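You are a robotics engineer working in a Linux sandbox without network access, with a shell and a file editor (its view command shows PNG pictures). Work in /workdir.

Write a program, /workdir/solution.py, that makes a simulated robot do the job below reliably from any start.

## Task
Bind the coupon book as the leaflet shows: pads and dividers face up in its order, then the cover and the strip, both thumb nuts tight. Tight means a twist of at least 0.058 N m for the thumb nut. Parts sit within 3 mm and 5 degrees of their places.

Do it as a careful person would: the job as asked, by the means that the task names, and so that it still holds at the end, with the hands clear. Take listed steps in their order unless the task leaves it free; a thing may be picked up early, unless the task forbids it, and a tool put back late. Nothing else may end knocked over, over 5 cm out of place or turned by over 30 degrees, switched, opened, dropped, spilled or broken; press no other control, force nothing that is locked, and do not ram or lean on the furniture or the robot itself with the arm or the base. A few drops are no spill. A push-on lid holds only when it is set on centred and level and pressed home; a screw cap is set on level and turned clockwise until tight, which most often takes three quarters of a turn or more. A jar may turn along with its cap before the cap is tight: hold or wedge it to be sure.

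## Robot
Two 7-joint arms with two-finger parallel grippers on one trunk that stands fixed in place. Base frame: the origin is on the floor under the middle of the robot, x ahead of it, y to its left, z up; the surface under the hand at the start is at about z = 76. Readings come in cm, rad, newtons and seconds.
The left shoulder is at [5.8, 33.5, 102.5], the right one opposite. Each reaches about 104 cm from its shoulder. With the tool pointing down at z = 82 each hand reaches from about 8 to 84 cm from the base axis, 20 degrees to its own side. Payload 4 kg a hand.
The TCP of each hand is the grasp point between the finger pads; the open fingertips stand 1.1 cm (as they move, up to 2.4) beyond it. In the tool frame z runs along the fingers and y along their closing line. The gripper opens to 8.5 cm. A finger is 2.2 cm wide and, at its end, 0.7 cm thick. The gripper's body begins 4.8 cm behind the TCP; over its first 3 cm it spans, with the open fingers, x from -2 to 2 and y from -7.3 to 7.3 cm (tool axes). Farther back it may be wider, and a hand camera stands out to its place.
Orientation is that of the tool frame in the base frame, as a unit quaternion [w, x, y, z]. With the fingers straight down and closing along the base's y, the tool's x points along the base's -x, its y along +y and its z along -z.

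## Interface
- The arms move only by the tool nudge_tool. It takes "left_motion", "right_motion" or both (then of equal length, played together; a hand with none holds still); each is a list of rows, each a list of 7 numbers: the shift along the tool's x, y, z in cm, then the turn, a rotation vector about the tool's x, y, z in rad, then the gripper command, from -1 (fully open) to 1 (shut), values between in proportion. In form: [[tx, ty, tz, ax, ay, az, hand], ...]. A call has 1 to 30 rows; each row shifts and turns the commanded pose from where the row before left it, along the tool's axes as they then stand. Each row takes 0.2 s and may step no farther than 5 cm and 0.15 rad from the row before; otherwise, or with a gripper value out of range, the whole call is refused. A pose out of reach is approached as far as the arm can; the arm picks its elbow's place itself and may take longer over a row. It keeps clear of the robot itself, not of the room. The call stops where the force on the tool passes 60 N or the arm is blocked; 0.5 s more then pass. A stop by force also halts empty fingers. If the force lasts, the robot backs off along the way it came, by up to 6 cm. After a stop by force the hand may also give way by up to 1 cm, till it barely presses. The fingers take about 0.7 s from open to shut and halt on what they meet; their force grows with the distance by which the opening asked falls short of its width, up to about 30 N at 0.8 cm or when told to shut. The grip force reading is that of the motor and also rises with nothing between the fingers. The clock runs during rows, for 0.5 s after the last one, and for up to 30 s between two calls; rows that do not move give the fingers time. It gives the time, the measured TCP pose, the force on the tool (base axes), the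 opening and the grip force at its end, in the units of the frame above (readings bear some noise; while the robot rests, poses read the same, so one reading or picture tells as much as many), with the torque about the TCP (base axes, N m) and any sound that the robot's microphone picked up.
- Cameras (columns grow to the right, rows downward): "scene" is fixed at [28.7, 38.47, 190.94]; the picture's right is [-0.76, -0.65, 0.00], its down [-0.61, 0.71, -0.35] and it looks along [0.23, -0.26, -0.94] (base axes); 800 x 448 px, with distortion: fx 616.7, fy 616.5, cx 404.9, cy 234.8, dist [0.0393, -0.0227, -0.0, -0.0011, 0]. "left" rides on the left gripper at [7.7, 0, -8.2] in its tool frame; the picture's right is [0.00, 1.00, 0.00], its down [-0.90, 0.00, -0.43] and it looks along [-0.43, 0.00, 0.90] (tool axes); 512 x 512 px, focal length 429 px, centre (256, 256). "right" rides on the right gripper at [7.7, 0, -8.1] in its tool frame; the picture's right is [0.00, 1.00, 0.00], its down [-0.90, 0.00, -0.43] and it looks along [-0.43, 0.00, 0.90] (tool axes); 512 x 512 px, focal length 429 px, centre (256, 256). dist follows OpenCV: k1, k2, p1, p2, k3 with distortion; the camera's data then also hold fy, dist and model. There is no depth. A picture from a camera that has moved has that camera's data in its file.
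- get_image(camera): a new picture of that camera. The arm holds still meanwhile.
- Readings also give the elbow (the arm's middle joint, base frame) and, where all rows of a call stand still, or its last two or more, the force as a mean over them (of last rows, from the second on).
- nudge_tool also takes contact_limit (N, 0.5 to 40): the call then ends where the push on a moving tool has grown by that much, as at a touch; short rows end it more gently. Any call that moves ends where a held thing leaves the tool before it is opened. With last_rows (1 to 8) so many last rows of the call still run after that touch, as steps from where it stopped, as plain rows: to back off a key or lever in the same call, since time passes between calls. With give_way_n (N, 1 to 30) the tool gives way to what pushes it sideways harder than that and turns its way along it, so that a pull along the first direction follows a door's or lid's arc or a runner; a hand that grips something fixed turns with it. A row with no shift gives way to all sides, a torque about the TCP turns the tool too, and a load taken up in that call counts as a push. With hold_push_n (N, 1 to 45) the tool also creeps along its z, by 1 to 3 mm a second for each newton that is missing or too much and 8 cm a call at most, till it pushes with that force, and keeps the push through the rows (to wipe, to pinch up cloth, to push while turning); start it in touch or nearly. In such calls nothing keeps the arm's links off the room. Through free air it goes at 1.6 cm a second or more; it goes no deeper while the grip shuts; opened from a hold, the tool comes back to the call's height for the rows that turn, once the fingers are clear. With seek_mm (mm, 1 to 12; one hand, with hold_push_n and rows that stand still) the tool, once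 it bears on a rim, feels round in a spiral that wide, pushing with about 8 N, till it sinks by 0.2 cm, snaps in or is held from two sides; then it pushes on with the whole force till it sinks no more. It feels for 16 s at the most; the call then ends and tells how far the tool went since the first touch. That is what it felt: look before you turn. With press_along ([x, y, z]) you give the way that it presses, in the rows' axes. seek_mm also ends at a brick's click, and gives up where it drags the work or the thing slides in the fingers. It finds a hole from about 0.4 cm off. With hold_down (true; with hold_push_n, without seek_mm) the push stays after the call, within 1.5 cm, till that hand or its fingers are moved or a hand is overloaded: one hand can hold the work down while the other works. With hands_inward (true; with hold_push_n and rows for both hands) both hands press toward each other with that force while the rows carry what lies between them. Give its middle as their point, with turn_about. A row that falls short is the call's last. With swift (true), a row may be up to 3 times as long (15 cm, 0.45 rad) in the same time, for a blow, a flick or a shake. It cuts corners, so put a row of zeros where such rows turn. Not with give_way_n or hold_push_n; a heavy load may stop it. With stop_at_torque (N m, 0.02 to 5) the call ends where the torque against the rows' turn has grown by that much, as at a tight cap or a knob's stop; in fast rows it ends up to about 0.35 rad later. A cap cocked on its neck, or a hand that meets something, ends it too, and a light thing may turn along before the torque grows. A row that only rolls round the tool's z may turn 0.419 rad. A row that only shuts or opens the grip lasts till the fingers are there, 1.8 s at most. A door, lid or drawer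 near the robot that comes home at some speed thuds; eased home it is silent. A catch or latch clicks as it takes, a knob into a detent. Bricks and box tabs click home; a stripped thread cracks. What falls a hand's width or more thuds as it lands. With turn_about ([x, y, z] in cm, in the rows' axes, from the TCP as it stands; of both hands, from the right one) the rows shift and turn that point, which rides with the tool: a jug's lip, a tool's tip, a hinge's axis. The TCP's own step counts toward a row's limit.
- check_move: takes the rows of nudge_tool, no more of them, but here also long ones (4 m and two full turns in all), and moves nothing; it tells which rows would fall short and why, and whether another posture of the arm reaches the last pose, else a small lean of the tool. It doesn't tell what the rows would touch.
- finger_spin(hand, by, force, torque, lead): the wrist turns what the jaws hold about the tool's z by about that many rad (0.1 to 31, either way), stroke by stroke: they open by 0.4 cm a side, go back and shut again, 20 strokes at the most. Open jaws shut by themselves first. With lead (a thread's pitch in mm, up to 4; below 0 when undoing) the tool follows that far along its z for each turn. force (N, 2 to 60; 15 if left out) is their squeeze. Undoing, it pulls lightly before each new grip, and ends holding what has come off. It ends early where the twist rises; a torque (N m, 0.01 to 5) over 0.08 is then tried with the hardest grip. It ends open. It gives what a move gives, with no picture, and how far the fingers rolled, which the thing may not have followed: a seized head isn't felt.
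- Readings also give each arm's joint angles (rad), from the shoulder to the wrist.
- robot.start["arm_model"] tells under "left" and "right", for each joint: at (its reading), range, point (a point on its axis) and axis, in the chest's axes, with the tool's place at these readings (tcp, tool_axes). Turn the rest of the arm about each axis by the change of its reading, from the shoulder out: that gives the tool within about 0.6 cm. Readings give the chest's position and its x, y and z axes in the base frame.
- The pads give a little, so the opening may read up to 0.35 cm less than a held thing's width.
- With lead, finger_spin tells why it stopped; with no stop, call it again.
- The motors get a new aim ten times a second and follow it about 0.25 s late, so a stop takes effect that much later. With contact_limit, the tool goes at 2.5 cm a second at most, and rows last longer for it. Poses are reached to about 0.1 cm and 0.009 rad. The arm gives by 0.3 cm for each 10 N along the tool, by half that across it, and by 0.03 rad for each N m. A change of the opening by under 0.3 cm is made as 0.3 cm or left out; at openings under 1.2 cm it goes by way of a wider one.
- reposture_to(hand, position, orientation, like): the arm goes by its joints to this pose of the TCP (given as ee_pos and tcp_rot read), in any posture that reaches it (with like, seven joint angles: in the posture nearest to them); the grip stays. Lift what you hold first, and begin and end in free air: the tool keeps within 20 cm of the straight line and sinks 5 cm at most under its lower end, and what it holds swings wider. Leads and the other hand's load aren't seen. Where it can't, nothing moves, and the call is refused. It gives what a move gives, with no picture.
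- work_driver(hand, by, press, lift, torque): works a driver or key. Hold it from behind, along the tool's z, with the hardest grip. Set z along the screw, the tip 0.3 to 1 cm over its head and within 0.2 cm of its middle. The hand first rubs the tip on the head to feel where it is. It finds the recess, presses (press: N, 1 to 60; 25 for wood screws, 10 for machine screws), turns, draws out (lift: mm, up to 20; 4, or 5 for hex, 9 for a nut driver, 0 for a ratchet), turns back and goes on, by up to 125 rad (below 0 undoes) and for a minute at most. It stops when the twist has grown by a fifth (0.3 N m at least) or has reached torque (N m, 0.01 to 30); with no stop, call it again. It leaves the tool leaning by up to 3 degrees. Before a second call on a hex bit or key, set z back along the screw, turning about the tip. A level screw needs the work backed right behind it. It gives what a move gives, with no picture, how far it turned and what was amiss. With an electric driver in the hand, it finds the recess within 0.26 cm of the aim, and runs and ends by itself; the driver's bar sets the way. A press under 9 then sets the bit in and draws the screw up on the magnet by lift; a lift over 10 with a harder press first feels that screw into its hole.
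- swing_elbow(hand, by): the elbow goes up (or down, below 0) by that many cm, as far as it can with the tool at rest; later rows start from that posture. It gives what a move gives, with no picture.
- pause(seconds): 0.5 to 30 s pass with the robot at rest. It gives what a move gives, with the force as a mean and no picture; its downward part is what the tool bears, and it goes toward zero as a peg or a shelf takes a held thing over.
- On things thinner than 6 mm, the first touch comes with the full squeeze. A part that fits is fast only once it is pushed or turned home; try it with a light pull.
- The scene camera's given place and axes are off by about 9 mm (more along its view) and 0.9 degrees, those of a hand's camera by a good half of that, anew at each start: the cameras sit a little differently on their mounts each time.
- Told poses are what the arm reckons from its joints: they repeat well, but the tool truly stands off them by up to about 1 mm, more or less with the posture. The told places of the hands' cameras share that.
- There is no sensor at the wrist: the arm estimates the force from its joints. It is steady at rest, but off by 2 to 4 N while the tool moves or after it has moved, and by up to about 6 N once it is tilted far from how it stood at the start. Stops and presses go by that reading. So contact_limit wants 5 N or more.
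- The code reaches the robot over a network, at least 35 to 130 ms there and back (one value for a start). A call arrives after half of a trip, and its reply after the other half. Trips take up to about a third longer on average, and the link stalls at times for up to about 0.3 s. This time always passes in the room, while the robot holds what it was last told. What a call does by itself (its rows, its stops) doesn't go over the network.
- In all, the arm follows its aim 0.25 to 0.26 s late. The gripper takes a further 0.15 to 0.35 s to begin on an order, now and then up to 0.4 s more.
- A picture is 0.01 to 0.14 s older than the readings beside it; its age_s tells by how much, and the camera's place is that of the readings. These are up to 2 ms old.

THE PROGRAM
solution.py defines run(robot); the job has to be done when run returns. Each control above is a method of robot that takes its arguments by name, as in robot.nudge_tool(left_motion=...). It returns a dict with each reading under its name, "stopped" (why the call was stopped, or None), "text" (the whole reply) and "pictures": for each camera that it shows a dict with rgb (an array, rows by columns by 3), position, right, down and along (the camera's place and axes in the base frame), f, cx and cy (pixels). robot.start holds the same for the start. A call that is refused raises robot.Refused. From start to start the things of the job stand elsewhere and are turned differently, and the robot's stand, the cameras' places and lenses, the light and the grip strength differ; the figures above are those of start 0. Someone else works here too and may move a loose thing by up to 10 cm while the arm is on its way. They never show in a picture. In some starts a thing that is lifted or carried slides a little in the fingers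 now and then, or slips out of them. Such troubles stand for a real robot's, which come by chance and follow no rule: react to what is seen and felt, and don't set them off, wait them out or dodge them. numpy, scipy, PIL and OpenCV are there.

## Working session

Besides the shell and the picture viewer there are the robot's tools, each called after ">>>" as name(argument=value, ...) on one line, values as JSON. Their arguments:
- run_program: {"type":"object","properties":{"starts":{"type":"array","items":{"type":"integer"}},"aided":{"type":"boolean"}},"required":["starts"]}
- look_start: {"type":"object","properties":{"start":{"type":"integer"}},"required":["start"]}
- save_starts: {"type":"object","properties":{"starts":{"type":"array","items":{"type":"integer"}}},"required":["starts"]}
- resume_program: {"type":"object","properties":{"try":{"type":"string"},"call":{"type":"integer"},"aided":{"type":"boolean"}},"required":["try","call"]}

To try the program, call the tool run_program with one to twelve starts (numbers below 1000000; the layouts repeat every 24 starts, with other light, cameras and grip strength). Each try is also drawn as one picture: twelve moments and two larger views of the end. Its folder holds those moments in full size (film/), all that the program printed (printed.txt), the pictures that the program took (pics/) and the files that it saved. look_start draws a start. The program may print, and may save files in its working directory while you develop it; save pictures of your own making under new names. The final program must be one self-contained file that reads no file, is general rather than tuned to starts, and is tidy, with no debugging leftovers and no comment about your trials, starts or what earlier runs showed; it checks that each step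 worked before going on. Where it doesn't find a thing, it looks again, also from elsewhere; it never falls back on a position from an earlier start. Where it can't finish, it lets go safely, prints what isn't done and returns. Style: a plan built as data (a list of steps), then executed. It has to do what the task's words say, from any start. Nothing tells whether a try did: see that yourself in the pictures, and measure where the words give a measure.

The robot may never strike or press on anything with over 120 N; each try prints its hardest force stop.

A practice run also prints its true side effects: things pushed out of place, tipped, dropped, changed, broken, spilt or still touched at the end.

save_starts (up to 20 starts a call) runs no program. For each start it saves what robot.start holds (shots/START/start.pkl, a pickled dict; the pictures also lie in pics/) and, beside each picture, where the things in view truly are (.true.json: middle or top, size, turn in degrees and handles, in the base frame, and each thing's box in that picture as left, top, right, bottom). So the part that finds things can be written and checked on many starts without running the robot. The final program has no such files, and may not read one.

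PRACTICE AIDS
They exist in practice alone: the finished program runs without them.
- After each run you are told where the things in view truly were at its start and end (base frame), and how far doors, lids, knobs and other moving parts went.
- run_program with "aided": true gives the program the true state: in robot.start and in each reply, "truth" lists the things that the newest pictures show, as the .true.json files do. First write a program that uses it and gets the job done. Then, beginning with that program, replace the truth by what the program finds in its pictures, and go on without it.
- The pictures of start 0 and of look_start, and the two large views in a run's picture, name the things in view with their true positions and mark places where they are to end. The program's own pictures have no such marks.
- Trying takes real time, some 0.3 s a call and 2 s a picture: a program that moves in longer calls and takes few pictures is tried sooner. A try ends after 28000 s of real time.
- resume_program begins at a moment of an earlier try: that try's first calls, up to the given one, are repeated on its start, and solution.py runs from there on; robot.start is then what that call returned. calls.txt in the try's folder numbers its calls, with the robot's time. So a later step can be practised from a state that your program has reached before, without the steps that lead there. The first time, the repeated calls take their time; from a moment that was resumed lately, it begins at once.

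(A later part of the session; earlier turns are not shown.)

```bash
cd /workdir; ls; wc -l src/*; cat src/a_base.py
```

```text
crop.py
data
dv.py
kin.py
lib0.py
mm.py
mont.py
pics
runs
sel.py
shots
solution.py
src
start0
t1.py
t2.py
t3.py
tmp
tr.py
vis0.py
  168 src/a_base.py
  145 src/b_rig.py
  334 src/c_vision.py
  647 total
"""Binds the coupon book: threads pads, dividers, cover and strip on the posts and tightens both thumb nuts.

Lengths are in cm, poses are 4x4 matrices in the base frame. A flat part's origin is the middle of its
underside; x runs along it, y toward its holes and z out of its face. The board's x runs to the reader's
right and its y toward the leaflet.
"""
from dataclasses import dataclass
from itertools import product

import cv2
import numpy as np
from scipy.optimize import least_squares, linear_sum_assignment
from scipy.spatial.transform import Rotation


# ---------------------------------------------------------------- the job

@dataclass(frozen=True)
class Part:
    name: str
    length: float
    width: float
    thick: float
    colour: tuple
    hole_y: float = 1.8
    tab: float = 0.0


def pad(shade, colour):
    return Part(shade + " pad", 12.0, 5.4, 0.6, colour)


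def divider(shade, colour):
    return Part(shade + " divider", 12.0, 5.4, 0.15, colour, tab=1.2)


BACK = Part("back cover", 12.4, 5.6, 0.3, (100, 65, 135))
COVER = Part("front cover", 12.4, 5.6, 0.25, (190, 155, 175))
STRIP = Part("binding strip", 10.8, 1.5, 0.3, (200, 150, 55), hole_y=0.0)
LAYERS = [
    pad("blue", (70, 135, 205)), divider("teal", (55, 160, 145)),
    pad("green", (105, 185, 80)), divider("brown", (180, 130, 80)),
    pad("yellow", (235, 205, 55)), divider("red", (195, 55, 50)),
    pad("orange", (235, 135, 45)), divider("white", (225, 220, 210)),
    pad("pink", (235, 135, 160)), COVER, STRIP,
]
PARTS = [BACK] + LAYERS

HOLE_X, HOLE_RADIUS = 4.0, 0.3
POST_RADIUS, POST_HEIGHT = 0.225, 5.4
NUT_RADIUS, NUT_HEIGHT, NUT_SHOULDER, NUT_TOP_RADIUS = 0.8, 1.2, 0.9, 0.6
NUT_PITCH, TIGHT_TWIST = 0.08, 0.058
BOARD_LENGTH, BOARD_WIDTH, BOARD_TOP = 86.0, 26.0, 76.6
RAIL_HEIGHT, RAIL_WIDTH, RAIL_GAUGE = 0.8, 0.7, 5.2

HANDS = ("left", "right")
FULL_OPENING = 8.52
WRIST_LENGTH = 30.95
ARM_SPAN = (26.0, 72.8)


class Trouble(Exception):
    """A step did not work out."""


# ---------------------------------------------------------------- geometry

UP = np.array([0.0, 0.0, 1.0])
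FLIP = np.diag([1.0, -1.0, -1.0, 1.0])


def pose(rotation, position):
    matrix = np.eye(4)
    matrix[:3, :3], matrix[:3, 3] = rotation, position
    return matrix


def shift(x=0.0, y=0.0, z=0.0):
    return pose(np.eye(3), (x, y, z))


def turn(axis, degrees):
    i, j = {"x": (1, 2), "y": (2, 0), "z": (0, 1)}[axis]
    matrix, angle = np.eye(4), np.radians(degrees)
    matrix[i, i] = matrix[j, j] = np.cos(angle)
    matrix[j, i], matrix[i, j] = np.sin(angle), -np.sin(angle)
    return matrix


def twist(six):
    """The pose made of a shift and a rotation vector."""
    return pose(cv2.Rodrigues(np.array(six[3:6], float))[0], six[:3])


def invert(matrix):
    return pose(matrix[:3, :3].T, -matrix[:3, :3].T @ matrix[:3, 3])


def apply(matrix, points):
    return np.asarray(points, float) @ matrix[:3, :3].T + matrix[:3, 3]


def rotation_vector(matrix):
    return Rotation.from_matrix(matrix[:3, :3]).as_rotvec()


def gap(a, b):
    """Distance and angle in degrees between two poses."""
    between = invert(a) @ b
    return np.linalg.norm(between[:3, 3]), np.degrees(np.linalg.norm(rotation_vector(between)))


def heading(matrix):
    return np.degrees(np.arctan2(matrix[1, 0], matrix[0, 0]))


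def slope(matrix):
    """Degrees between a pose's z and the vertical."""
    return np.degrees(np.arccos(np.clip(matrix[2, 2], -1, 1)))


def level(matrix):
    return shift(*matrix[:3, 3]) @ turn("z", heading(matrix))


def wrap(degrees):
    return (degrees + 180) % 360 - 180


def unit(vector):
    return vector / np.linalg.norm(vector, axis=-1, keepdims=True)


def grid(*axes):
    return np.array(list(product(*axes)), float)


def part_points(part):
    """Points that span a flat part, in its own frame."""
    along = np.linspace(-part.length / 2, part.length / 2 + part.tab, 13)
    return grid(along, np.linspace(-part.width / 2, part.width / 2, 6), (0, part.thick))


def fingertip(opening):
    """How far the fingertips stand beyond the TCP."""
    return np.sqrt(5.715 ** 2 - (opening / 2 - 0.49) ** 2) - 3.254


def finger_sections(opening):
    """Sections of a finger from its tip to its knuckle: z, half thickness in x, inner y and outer y."""
    tip, half = fingertip(opening), opening / 2
    return np.array([(tip, 1.1, half, half + 0.7), (tip - 2.0, 1.1, half, half + 0.75),
                     (tip - 3.75, 1.4, half, half + 1.7), (tip - 5.1, 1.9, half, half + 3.1),
                     (-7.5, 2.0, 0.0, 6.3 + opening / 12)])


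def hand_points(opening):
    """Points that span the fingers, the gripper's body, its camera and the wrist, in the tool frame."""
    sections, points = finger_sections(opening), []
    tip = sections[0, 0]
    for z in (tip, tip - 0.5, tip - 1.1, tip - 2, tip - 3, tip - 3.75, tip - 5.1, -5.5, -7.5):
        thick, inner, outer = (np.interp(-z, -sections[:, 0], sections[:, k]) for k in (1, 2, 3))
        points.append(grid((-thick, 0, thick), (-outer, -inner, inner, outer), (z,)))
    around = np.radians(np.arange(0, 360, 30))
    for z, radius in ((-9, 3.9), (-13, 3.9), (-17, 4.6), (-24, 4.6), (-31, 4.8)):
        points.append(np.c_[radius * np.cos(around), radius * np.sin(around), np.full(12, z)])
    points.append(grid((5.6, 10.0), (-2.3, 0, 2.3), (-7.6, -11)))
    return np.vstack(points)
```

```bash
cd /workdir; cat src/b_rig.py
```

```text
# ---------------------------------------------------------------- the arms

def split_lean(tool):
    """A tool's orientation as a lean away from straight down (a rotation vector) and a yaw in degrees."""
    axis = np.cross(-UP, tool[:3, 2])
    lean = axis / max(np.linalg.norm(axis), 1e-9) * np.arccos(np.clip(-tool[2, 2], -1, 1))
    return lean, heading(twist(np.r_[0, 0, 0, -lean]) @ tool)


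def between(start, goal, yaw_change, stride, swing):
    """Poses from start to goal, at most stride cm and swing degrees apart."""
    (lean0, yaw0), (lean1, yaw1) = split_lean(start), split_lean(goal)
    if yaw_change is None:
        yaw_change = wrap(yaw1 - yaw0)
    angle = abs(yaw_change) + np.degrees(np.linalg.norm(lean1 - lean0))
    travel = goal[:3, 3] - start[:3, 3]
    count = int(max(1, np.ceil(np.linalg.norm(travel) / stride), np.ceil(angle / swing)))
    return [twist(np.r_[start[:3, 3] + t * travel, lean0 + t * (lean1 - lean0)])
            @ turn("z", yaw0 + t * yaw_change) @ FLIP for t in np.arange(1, count + 1) / count]


class Arm:
    """One arm: its readings, the pose it was last told, and its moves."""

    def __init__(self, rig, name):
        self.rig, self.name = rig, name
        start = rig.robot.start
        chest = pose(np.transpose(start["chest axes"]), start["chest position"])
        self.shoulder = apply(chest, start["arm_model"][name]["point"][1])
        self.aim, self.settled = self.tool, 1
        self.opening = self.read("width")
        self.mount = invert(self.tool) @ camera_pose(start["pictures"][name])
        self.mount_error = np.eye(4)
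        self.calibrated = False
        self.load = np.zeros((0, 3))

    def read(self, what):
        return self.rig.reading[f"{self.name}_{what}"]

    @property
    def tool(self):
        return pose(Rotation.from_quat(np.roll(self.read("tcp_rot"), -1)).as_matrix(), self.read("ee_pos"))

    def wrist_offset(self, tool):
        return tool[:3, 3] - WRIST_LENGTH * tool[:3, 2] - self.shoulder

    def reach_to_spare(self, tool):
        distance = np.linalg.norm(self.wrist_offset(tool))
        return min(distance - ARM_SPAN[0], ARM_SPAN[1] - distance)

    def winding(self, tool):
        """Degrees between the camera's side of the hand and the way from the shoulder to the wrist."""
        offset = self.wrist_offset(tool)
        return wrap(split_lean(tool)[1] - np.degrees(np.arctan2(offset[1], offset[0])))

    def yaw_change(self, start, goal):
        """The turn from start to goal that does not swing the camera past the shoulder."""
        change = wrap(split_lean(goal)[1] - split_lean(start)[1])
        return change + 360 * round((self.winding(goal) - self.winding(start) - change) / 360)

    def rows(self, poses, opening):
        """The rows that lead through the poses, rounded as the robot takes them, and where they end."""
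        at, rows = self.aim, []
        for goal in poses:
            step = invert(at) @ goal
            six = np.r_[np.round(step[:3, 3], 2), np.round(rotation_vector(step), 3)]
            rows.append([*six.tolist(), float(np.clip(1 - 2 * opening / FULL_OPENING, -1, 1))])
            at = at @ twist(six)
        return rows, at

    def can_follow(self, poses):
        sparse = poses[::-1][::-(-len(poses) // 30)][::-1]
        try:
            reply = self.rig.robot.check_move(**{self.name + "_motion": self.rows(sparse, self.opening)[0]})
        except self.rig.robot.Refused:
            return False
        return not any("short" in key for key in reply)

    def follow(self, poses, opening=None, **options):
        """Moves through the poses; tells whether the hand got to the last one."""
        self.opening = self.opening if opening is None else opening
        for first in range(0, len(poses), 30):
            rows, self.aim = self.rows(poses[first:first + 30], self.opening)
            self.rig.call("nudge_tool", **{self.name + "_motion": rows}, **options)
            distance, angle = gap(self.aim, self.tool)
            if self.rig.reading["stopped"] or distance > 0.6 or angle > 3:
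                self.resume_here()
                return False
        self.settled += 1
        self.aim = self.aim @ twist(self.lag() / min(self.settled, 8))
        return True

    def lag(self):
        error = invert(self.aim) @ self.tool
        return np.r_[error[:3, 3], rotation_vector(error)]

    def resume_here(self):
        self.aim, self.settled = self.tool, 1

    def line(self, goal, stride=2.0, opening=None, **options):
        return self.follow(between(self.aim, goal, None, stride, 6), opening, **options)

    def grip(self, opening):
        self.opening = opening
        rows = self.rows([self.aim], opening)[0]
        self.rig.call("nudge_tool", **{self.name + "_motion": rows})

    def holds(self, width):
        return abs(self.read("width") - width + 0.1) < 0.35 and self.read("grip_force") > 6

    def reposture(self, goal):
        orientation = np.roll(Rotation.from_matrix(goal[:3, :3]).as_quat(), 1)
        done = self.rig.call("reposture_to", hand=self.name, position=goal[:3, 3].tolist(),
                             orientation=orientation.tolist())
        self.resume_here()
        distance, angle = gap(self.tool, goal)
        return done and distance < 1 and angle < 4

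    def resting_pose(self):
        outward = np.sign(self.shoulder[1])
        return shift(*self.shoulder + (27, 7 * outward, 9)) @ turn("z", -60 * outward) @ FLIP

    def look(self):
        picture = self.rig.robot.get_image(camera=self.name)["pictures"][self.name]
        return View(picture, self)


class Rig:
    def __init__(self, robot):
        self.robot, self.reading = robot, robot.start
        self.arms = [Arm(self, name) for name in HANDS]

    def other(self, arm):
        return self.arms[arm is self.arms[0]]

    def call(self, control, **arguments):
        """Makes a call that moves; after a refusal the readings are taken afresh."""
        try:
            self.reading = getattr(self.robot, control)(**arguments)
            return True
        except self.robot.Refused:
            self.reading = self.robot.pause(seconds=0.5)
            return False
```

```bash
cd /workdir; cat src/c_vision.py; cat dv.py; cat tmp/t_first.py
```

```text
# ---------------------------------------------------------------- pictures

def camera_pose(picture):
    axes = np.transpose([picture["right"], picture["down"], picture["along"]])
    return pose(Rotation.from_matrix(axes).as_matrix(), picture["position"])


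def sample(image, pixels):
    """The image's values at these places, of any shape that ends in (column, row)."""
    flat = np.asarray(pixels, "f4").reshape(-1, 2)
    padded = np.vstack([flat, np.zeros((-len(flat) % 512, 2), "f4")]).reshape(-1, 512, 2)
    values = cv2.remap(image, padded, None, cv2.INTER_LINEAR, borderMode=cv2.BORDER_REPLICATE)
    return values.reshape(-1, *image.shape[2:])[:len(flat)].reshape(*np.shape(pixels)[:-1], *image.shape[2:])


class View:
    """A picture with its camera's place and a mask of what the hand leaves in sight."""

    def __init__(self, picture, arm=None):
        self.arm = arm
        self.image = cv2.GaussianBlur(picture["rgb"].astype("f4"), (0, 0), 0.7)
        self.told = camera_pose(picture)
        self.focal = np.array([picture["f"], picture.get("fy", picture["f"])])
        self.centre = np.array([picture["cx"], picture["cy"]]) - 0.5
        self.bend = np.asarray(picture.get("dist", np.zeros(5)), float)
        self.clear = np.zeros(self.image.shape[:2], "u1")
        self.clear[3:-3, 3:-3] = 1
        if arm:
            self.tool = pose(self.told[:3, :3] @ arm.mount[:3, :3].T, arm.read("ee_pos"))
            for solid in finger_solids(arm.read("width")):
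                self.hide(apply(self.tool, solid), 4 if arm.calibrated else 16)

    @property
    def camera(self):
        return self.tool @ self.arm.mount @ self.arm.mount_error if self.arm else self.told

    def project(self, points, camera=None):
        local = apply(invert(self.camera if camera is None else camera), points)
        flat = np.clip(local[..., :2] / np.maximum(local[..., 2:], 0.5), -3, 3)
        if self.bend.any():
            square = np.minimum((flat ** 2).sum(-1, keepdims=True), 1)
            flat = flat * (1 + self.bend[0] * square + self.bend[1] * square ** 2)
        return flat * self.focal + self.centre

    def hide(self, points, margin):
        """Masks what a convex solid covers."""
        hull = cv2.convexHull(np.round(self.project(points)).astype("i4"))
        cv2.fillConvexPoly(self.clear, hull, 0)
        cv2.polylines(self.clear, [hull], True, 0, 2 * margin)

    def sees(self, pixels):
        size = np.array(self.clear.shape[::-1]) - 1
        index = np.clip(np.round(pixels), 0, size).astype(int)
        return self.clear[index[..., 1], index[..., 0]] > 0

    def colours(self, points):
        """The colours of those of the points that are in sight."""
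        pixels = self.project(points)
        return sample(self.image, pixels)[self.sees(pixels)]

    def from_above(self, frame, length, width, step):
        """The picture laid on the frame's xy plane, centred on its origin, and where that is valid."""
        xs, ys = np.meshgrid(map_axis(length, step), map_axis(width, step))
        pixels = self.project(apply(frame, np.dstack([xs, ys, 0 * xs])))
        blur = step * self.focal[0] / abs(self.camera[2, 3] - frame[2, 3]) / 3
        return sample(cv2.GaussianBlur(self.image, (0, 0), max(blur, 0.1)), pixels), self.sees(pixels)


def map_axis(size, step):
    return np.arange(-round(size / 2 / step), round(size / 2 / step) + 1) * step


def finger_solids(opening):
    sections = finger_sections(opening)
    return [np.vstack([grid((-thick, thick), (side * inner, side * outer), (z,))
                       for z, thick, inner, outer in sections[k:k + 2]])
            for side in (-1, 1) for k in range(len(sections) - 1)]


# ---------------------------------------------------------------- fitting edges
# A shape is a function of the eye's place in the thing's frame. It returns one row for each point on an
# edge seen from there: the point, the edge's direction and a weight.

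def segment(a, b, count, weight=1.0):
    a, b = np.array(a, float), np.array(b, float)
    along = (np.arange(count)[:, None] + 1) / (count + 1)
    return np.c_[a + along * (b - a), np.tile(unit(b - a), (count, 1)), np.full(count, weight)]


def arc(centre, radius, middle, half, count, weight=1.0):
    angles = middle + half * (2 * (np.arange(count) + 0.5) / count - 1)
    cos, sin = np.cos(angles), np.sin(angles)
    return np.c_[centre + radius * np.c_[cos, sin, 0 * cos], -sin, cos, 0 * cos, np.full(count, weight)]


def rim(part, eye, near=True, far=True, weight=1.0):
    """The silhouette of a flat part: lower edges on the sides that face the eye, upper ones on the others."""
    corners = np.array([(-1, -1), (1, -1), (1, 1), (-1, 1)]) * (part.length / 2, part.width / 2)
    edges = [np.zeros((0, 7))]
    for a, b in zip(corners, np.roll(corners, -1, 0)):
        facing = (eye[:2] - a) @ (b[1] - a[1], a[0] - b[0]) > 0
        if near if facing else far:
            z = 0 if facing == (eye[2] > 0) else part.thick
            edges.append(segment((*a, z), (*b, z), int(8 + 2 * np.linalg.norm(b - a)), weight))
    return np.vstack(edges)


def holes(part, eye):
    z = part.thick * (eye[2] > 0)
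    return np.vstack([arc(np.array([x, part.hole_y, z]), HOLE_RADIUS, 0, np.pi, 12, 0.6) for x in (-HOLE_X, HOLE_X)])


def flanks(foot, radius, height, eye, count):
    """The two sides of an upright cylinder."""
    bearing = np.arctan2(*(eye - foot)[1::-1])
    sides = [foot + radius * np.array([np.cos(a), np.sin(a), 0]) for a in (bearing - np.pi / 2, bearing + np.pi / 2)]
    return np.vstack([segment(side, side + height * UP, count) for side in sides])


def posts(eye, above):
    return np.vstack([flanks(np.array([x, BACK.hole_y, above + 0.1]), POST_RADIUS, POST_HEIGHT - above - 0.3, eye, 12)
                      for x in (-HOLE_X, HOLE_X)])


def part_shape(part):
    if part is BACK:
        return book_shape([])
    return lambda eye: np.vstack([rim(part, eye), holes(part, eye)])


def stack_height(layers):
    return BACK.thick + sum(part.thick for part in layers)


def book_shape(layers):
    """The back cover with its posts and what lies on it."""
    def shape(eye):
        edges = [rim(BACK, eye, far=not layers), posts(eye, stack_height(layers))]
        for index in range(len(layers))[-2 if STRIP in layers else -1:]:
            origin = np.array([0, BACK.hole_y - layers[index].hole_y, stack_height(layers[:index])])
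            strip = layers[index] is STRIP
            edges.append(rim(layers[index], eye - origin, near=strip, weight=0.4) + np.r_[origin, np.zeros(4)])
        return np.vstack(edges)
    return shape


def nut_shape(eye):
    bearing = np.arctan2(eye[1], eye[0])
    return np.vstack([arc(np.zeros(3), NUT_RADIUS, bearing, np.pi / 2, 14),
                      flanks(np.zeros(3), NUT_RADIUS, NUT_SHOULDER, eye, 3),
                      arc(NUT_SHOULDER * UP, NUT_RADIUS, bearing + np.pi, np.pi / 2, 14, 0.5),
                      arc(NUT_HEIGHT * UP, NUT_TOP_RADIUS, 0, np.pi, 20)])


def nearest_edges(view, pixels, normals, reach):
    """How far along each normal the most telling edge lies, and its contrast; mere shading counts for less."""
    offsets = np.arange(-np.ceil(reach) - 1, np.ceil(reach) + 1.1, 0.5)
    line = pixels[:, None] + offsets[:, None] * normals[:, None]
    sideways = (normals[:, ::-1] * (1, -1))[:, None]
    profile = sum(sample(view.image, line + k * sideways) for k in (-1, 0, 1)) / 3 + 6
    change, shade = profile[:, 3:] - profile[:, :-3], unit(profile[:, 3:] + profile[:, :-3])
    strength = np.sqrt(np.maximum((change ** 2).sum(2) - 0.88 * (change * shade).sum(2) ** 2, 0))
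    strength /= profile.mean((1, 2))[:, None]
    offsets = offsets[:-3] + 0.75
    before, here, after = strength[:, :-2], strength[:, 1:-1], strength[:, 2:]
    merit = np.sqrt(here) * (here >= before) * (here > after) * np.exp(-0.7 * (offsets[1:-1] / reach) ** 2)
    rows, best = np.arange(len(pixels)), merit.argmax(1)
    a, b, c = before[rows, best], here[rows, best], after[rows, best]
    fine = np.clip(0.25 * (a - c) / np.minimum(a - 2 * b + c, -1e-6), -0.25, 0.25)
    return offsets[1:-1][best] + fine, b * (merit[rows, best] > 0)


class Match:
    """A shape's points in one view, each paired with the edge found near it."""

    def __init__(self, view, shape, placed, reach):
        self.view = view
        eye = apply(invert(placed), view.camera[:3, 3])
        edges = shape(eye)
        pixels = view.project(apply(placed, edges[:, :3]))
        along = view.project(apply(placed, edges[:, :3] + 0.01 * edges[:, 3:6])) - pixels
        normals = unit(along + 1e-9)[:, ::-1] * (1, -1)
        seen = view.sees(pixels) & (np.linalg.norm(along, axis=1) > 0.002 * view.focal[0] / np.linalg.norm(eye))
        self.points, self.normals, self.weights = edges[seen, :3], normals[seen], edges[seen, 6]
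        self.in_sight = self.weights.sum() / edges[:, 6].sum()
        self.reach = max(2.5, reach * view.focal[0] / np.linalg.norm(eye))
        self.offsets, contrast = np.zeros(0), np.zeros(0)
        if seen.any():
            self.offsets, contrast = nearest_edges(view, pixels[seen], self.normals, self.reach)
        self.targets = pixels[seen] + self.offsets[:, None] * self.normals
        self.trust = np.clip((contrast - 0.015) / 0.04, 0, 1)

    def misses(self, placed, camera=None):
        pixels = self.view.project(apply(placed, self.points), camera)
        return ((pixels - self.targets) * self.normals).sum(1) * self.weights * self.trust / max(0.5, self.reach / 6)


@dataclass
class Fit:
    pose: np.ndarray
    support: float
    in_sight: float

    def good(self, support=0.6, in_sight=0.5):
        return self.support >= support and self.in_sight >= in_sight


FLAT = (2, 2, 0.3, 1e-4, 1e-4, 0.3)
ON_BOARD = (2, 2, 0.01, 1e-4, 1e-4, 0.3)
FREE = (2, 2, 2, 0.2, 0.2, 0.3)
UPRIGHT = (2, 2, 0.02, 1e-4, 1e-4, 1e-4)
WIDE, NARROW = (0.9, 0.6, 0.35, 0.2, 0.1, 0.06), (0.3, 0.15, 0.08, 0.05)


def solve(misses, leeway):
    """The small change, within its leeway, that leaves the fewest misses."""
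    found = least_squares(lambda x: np.r_[misses(x * leeway), x], np.zeros(len(leeway)), loss="cauchy",
                          x_scale="jac", diff_step=1e-4, max_nfev=12)
    return found.x * leeway


def judge(shape, placed, views):
    """How much of the shape is in sight, and how much of that lies on edges."""
    matches = [Match(view, shape, placed, 0) for view in views]
    agreed = sum((m.weights * m.trust * (np.abs(m.offsets) < 1.3)).sum() for m in matches)
    return Fit(placed, agreed / max(sum(m.weights.sum() for m in matches), 1e-6), max(m.in_sight for m in matches))


def fit(shape, start, views, leeway, reaches=WIDE):
    """Moves the shape from its start onto the edges in the views."""
    placed, change = start, np.zeros(6)
    for reach in reaches:
        matches = [Match(view, shape, placed, reach) for view in views]
        if sum(len(m.points) for m in matches) < 8:
            break
        change = gauss_newton(lambda x: np.concatenate([m.misses(start @ twist(x)) for m in matches]), change, leeway)
        placed = start @ twist(change)
    return judge(shape, placed, views)


def gauss_newton(misses, x, leeway):
    """Robust least squares; leeway tells how far from zero each unknown is likely to lie."""
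    prior = 1 / np.square(leeway)
    for _ in range(4):
        now = misses(x)
        jacobian = np.transpose([(misses(x + 1e-5 * axis) - now) / 1e-5 for axis in np.eye(len(x))])
        weighted = jacobian.T / (1 + now ** 2)
        x = x - np.linalg.solve(weighted @ jacobian + np.diag(prior), weighted @ now + prior * x)
    return x


# ---------------------------------------------------------------- finding things

def slid(image, dx, dy):
    """The image as read dx columns and dy rows further on."""
    return cv2.warpAffine(image, np.float32([[1, 0, -dx], [0, 1, -dy]]), image.shape[1::-1])


def find_rectangles(view, frame, length, width, part, yaws, step=0.2, least=0.45):
    """Level poses, best first, at which edges in the frame's plane form the part's outline."""
    image, valid = view.from_above(frame, length, width, step)
    if not valid.any():
        return []
    logs = np.log(image + 12)
    features = (logs - 0.5 * logs.mean(2, keepdims=True)).astype("f4")
    valid = cv2.erode(valid.astype("u1"), np.ones((3, 3)))[..., None]
    rows, columns = np.nonzero(valid[..., 0])
    slopes = [cv2.Sobel(features, -1, *order, scale=0.25) * valid for order in ((1, 0), (0, 1))]
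    middle = (np.array(valid.shape[1::-1]) - 1) / 2
    found = []
    for yaw in yaws if len(rows) else ():
        spin = turn("z", yaw)[:2, :2]
        spread = (np.c_[columns, rows][::7] - middle) @ spin
        low = spread.min(0) - 2
        to_map, size = np.c_[spin, spin @ low + middle], tuple((spread.max(0) + 3 - low).astype(int).tolist())
        dx, dy = (cv2.warpAffine(spin[0, k] * slopes[0] + spin[1, k] * slopes[1], to_map, size,
                                 flags=cv2.INTER_LINEAR | cv2.WARP_INVERSE_MAP) for k in (0, 1))
        dx, dy = (np.linalg.norm(cv2.blur(d, box), axis=2) for d, box in ((dx, (1, 5)), (dy, (5, 1))))
        ends = cv2.blur(cv2.dilate(np.clip((dx - dy) / 0.12, 0, 1), np.ones((1, 3))), (1, int(part.width / step) - 1))
        sides = cv2.blur(cv2.dilate(np.clip((dy - dx) / 0.12, 0, 1), np.ones((3, 1))), (int(part.length / step) - 1, 1))
        score = np.prod([slid(ends, k * part.length / 2 / step, 0) + 0.1 for k in (-1, 1)]
                        + [slid(sides, 0, k * part.width / 2 / step) + 0.1 for k in (-1, 1)], 0) ** 0.25 - 0.1
        score = cv2.GaussianBlur(score, (0, 0), 0.6)
        for row, column in zip(*np.nonzero((score > least) & (score == cv2.dilate(score, np.ones((7, 7)))))):
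            found.append((score[row, column], (to_map @ (column, row, 1) - middle) * step, yaw))
    kept = []
    for score, place, yaw in sorted(found, key=lambda f: -f[0]):
        if all(np.linalg.norm(place - other) > 0.9 or abs(wrap(2 * (yaw - turned))) > 30 for other, turned in kept):
            kept.append((place, yaw))
    return [frame @ shift(*place, -part.thick) @ turn("z", yaw) for place, yaw in kept]


def hole_contrast(part, placed, views):
    """How much the places of the holes differ from the face around them; the lesser of the two."""
    contrasts = []
    for x in (-HOLE_X, HOLE_X):
        centre, each = np.array([x, part.hole_y, part.thick]), []
        for view in views:
            inner, outer = (view.colours(apply(placed, arc(centre, radius, 0, np.pi, 12)[:, :3])) for radius in (0.17, 0.5))
            if len(inner) == len(outer) == 12:
                each.append(np.median(np.linalg.norm(np.log(inner + 12) - np.log(np.median(outer, 0) + 12), axis=1)))
        contrasts += [np.max(each)] if each else []
    return min(contrasts, default=0.0)


def holes_to_the_back(part, placed, views):
    return max((placed, placed @ turn("z", 180)), key=lambda option: hole_contrast(part, option, views))


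def find_board(views, about, reach, step):
    """The board's pose, as a light rectangle on a dark top, within reach of the pose about; and its edges' share seen."""
    best = None
    for yaw in np.linspace(-4, 4, 9) * step:
        frame = about @ turn("z", yaw)
        size = BOARD_LENGTH + 2 * reach[0] + 4, BOARD_WIDTH + 2 * reach[1] + 4
        rises = 0
        for view in views:
            image, valid = view.from_above(frame, *size, step)
            light = np.log(image.min(2) + 12) * cv2.erode(valid.astype("u1"), np.ones((1, 1)))
            usable = cv2.erode(valid.astype("u1"), np.ones((5, 5)))
            dx, dy = (cv2.GaussianBlur(cv2.Sobel(light, -1, *order, scale=0.25), (3, 3), 0) * usable for order in ((1, 0), (0, 1)))
            rises = np.maximum(rises, np.clip(np.array([dx, -dx, dy, -dy]) / 0.5, 0, 1))
        ends = [slid(cv2.blur(rises[k], (1, int(BOARD_WIDTH / step))), side * BOARD_LENGTH / 2 / step, 0)
                for k, side in ((0, -1), (1, 1))]
        sides = [slid(cv2.blur(rises[k], (int(BOARD_LENGTH / step), 1)), 0, side * BOARD_WIDTH / 2 / step)
                 for k, side in ((2, -1), (3, 1))]
        xs, ys = np.meshgrid(map_axis(size[0], step), map_axis(size[1], step))
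        score = sum(ends + sides) / 4 * (np.abs(xs) <= reach[0]) * (np.abs(ys) <= reach[1])
        peak = np.unravel_index(score.argmax(), score.shape)
        if best is None or score[peak] > best[1]:
            best = frame @ shift(xs[peak], ys[peak]), score[peak]
    return best
import pickle,json,glob,sys,time,types,numpy as np
np.set_printoptions(precision=2,suppress=True,linewidth=200)
exec(''.join(open(f).read() for f in sorted(glob.glob('/workdir/src/[a-y]_*.py'))))
class FakeRobot:
    def __init__(s,start): s.start=start
def start_views(st):
    rig=Rig(FakeRobot(st)); return rig,[View(st['pictures']['scene'])]+[View(st['pictures'][a.name],a) for a in rig.arms]
def draw(view,items,scale=1):
    im=np.clip(view.image,0,255).astype('u1')[:,:,::-1].copy(); im[view.clear==0]//=2
    im=cv2.resize(im,None,fx=scale,fy=scale,interpolation=cv2.INTER_CUBIC)
    for shape,P,col in items:
        e=shape(apply(invert(P),view.camera[:3,3]))
        for p in view.project(apply(P,e[:,:3])): cv2.circle(im,tuple((((p+.5)*scale-.5)*16).astype(int).tolist()),14,col,-1,cv2.LINE_AA,4)
    return im
def sheet(ims,cols,s=1):
    ims=[cv2.resize(i,None,fx=s,fy=s,interpolation=cv2.INTER_AREA) if s!=1 else i for i in ims]
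    H=max(i.shape[0] for i in ims);W=max(i.shape[1] for i in ims); out=np.zeros((H*-(-len(ims)//cols),W*cols,3),'u1')
    for k,i in enumerate(ims): out[k//cols*H:k//cols*H+i.shape[0],k%cols*W:k%cols*W+i.shape[1]]=i
    cv2.imwrite('/workdir/tmp/a.png',out)
def truths(s):
    d={}
    for f in glob.glob(f'/workdir/shots/{s}/pics/*.true.json'):
        t=json.load(open(f)); t=t if isinstance(t,list) else t.get('things',t)
        for x in t: d[x['name']]=x
    return d
def true_board(s):
    t=truths(s)['binding strip']; return shift(*t['centre'][:2],76.6)@turn('z',t['yaw'])@shift(18,-9.2)
exec(open('/workdir/dv.py').read())
for s in range(28):
    st=pickle.load(open(f'shots/{s}/start.pkl','rb')); rig,views=start_views(st); t0=time.time(); part=LAYERS[0]; B=true_board(s); out=[]
    found=[]
    for v in views:
        c=find_rectangles(v,shift(50,25,77.8),100,160,part,range(0,180,4),.25)
        o=[]
        for P in c[:14]:
            f=fit(part_shape(part),holes_to_the_back(part,P,[v]),[v],(2,2,.5,1e-4,1e-4,.3),NARROW); hc=hole_contrast(part,f.pose,[v]); L=invert(B)@f.pose
            on=abs(L[0,3])<43 and abs(L[1,3])<13 and abs(wrap(2*heading(L)))<10
            o.append(f"{'+' if on else 'X'}{f.support:.1f}/{hc:.1f}")
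        out.append(' '.join(o))
    print(s,'%.1fs'%(time.time()-t0),' | '.join(out))
```

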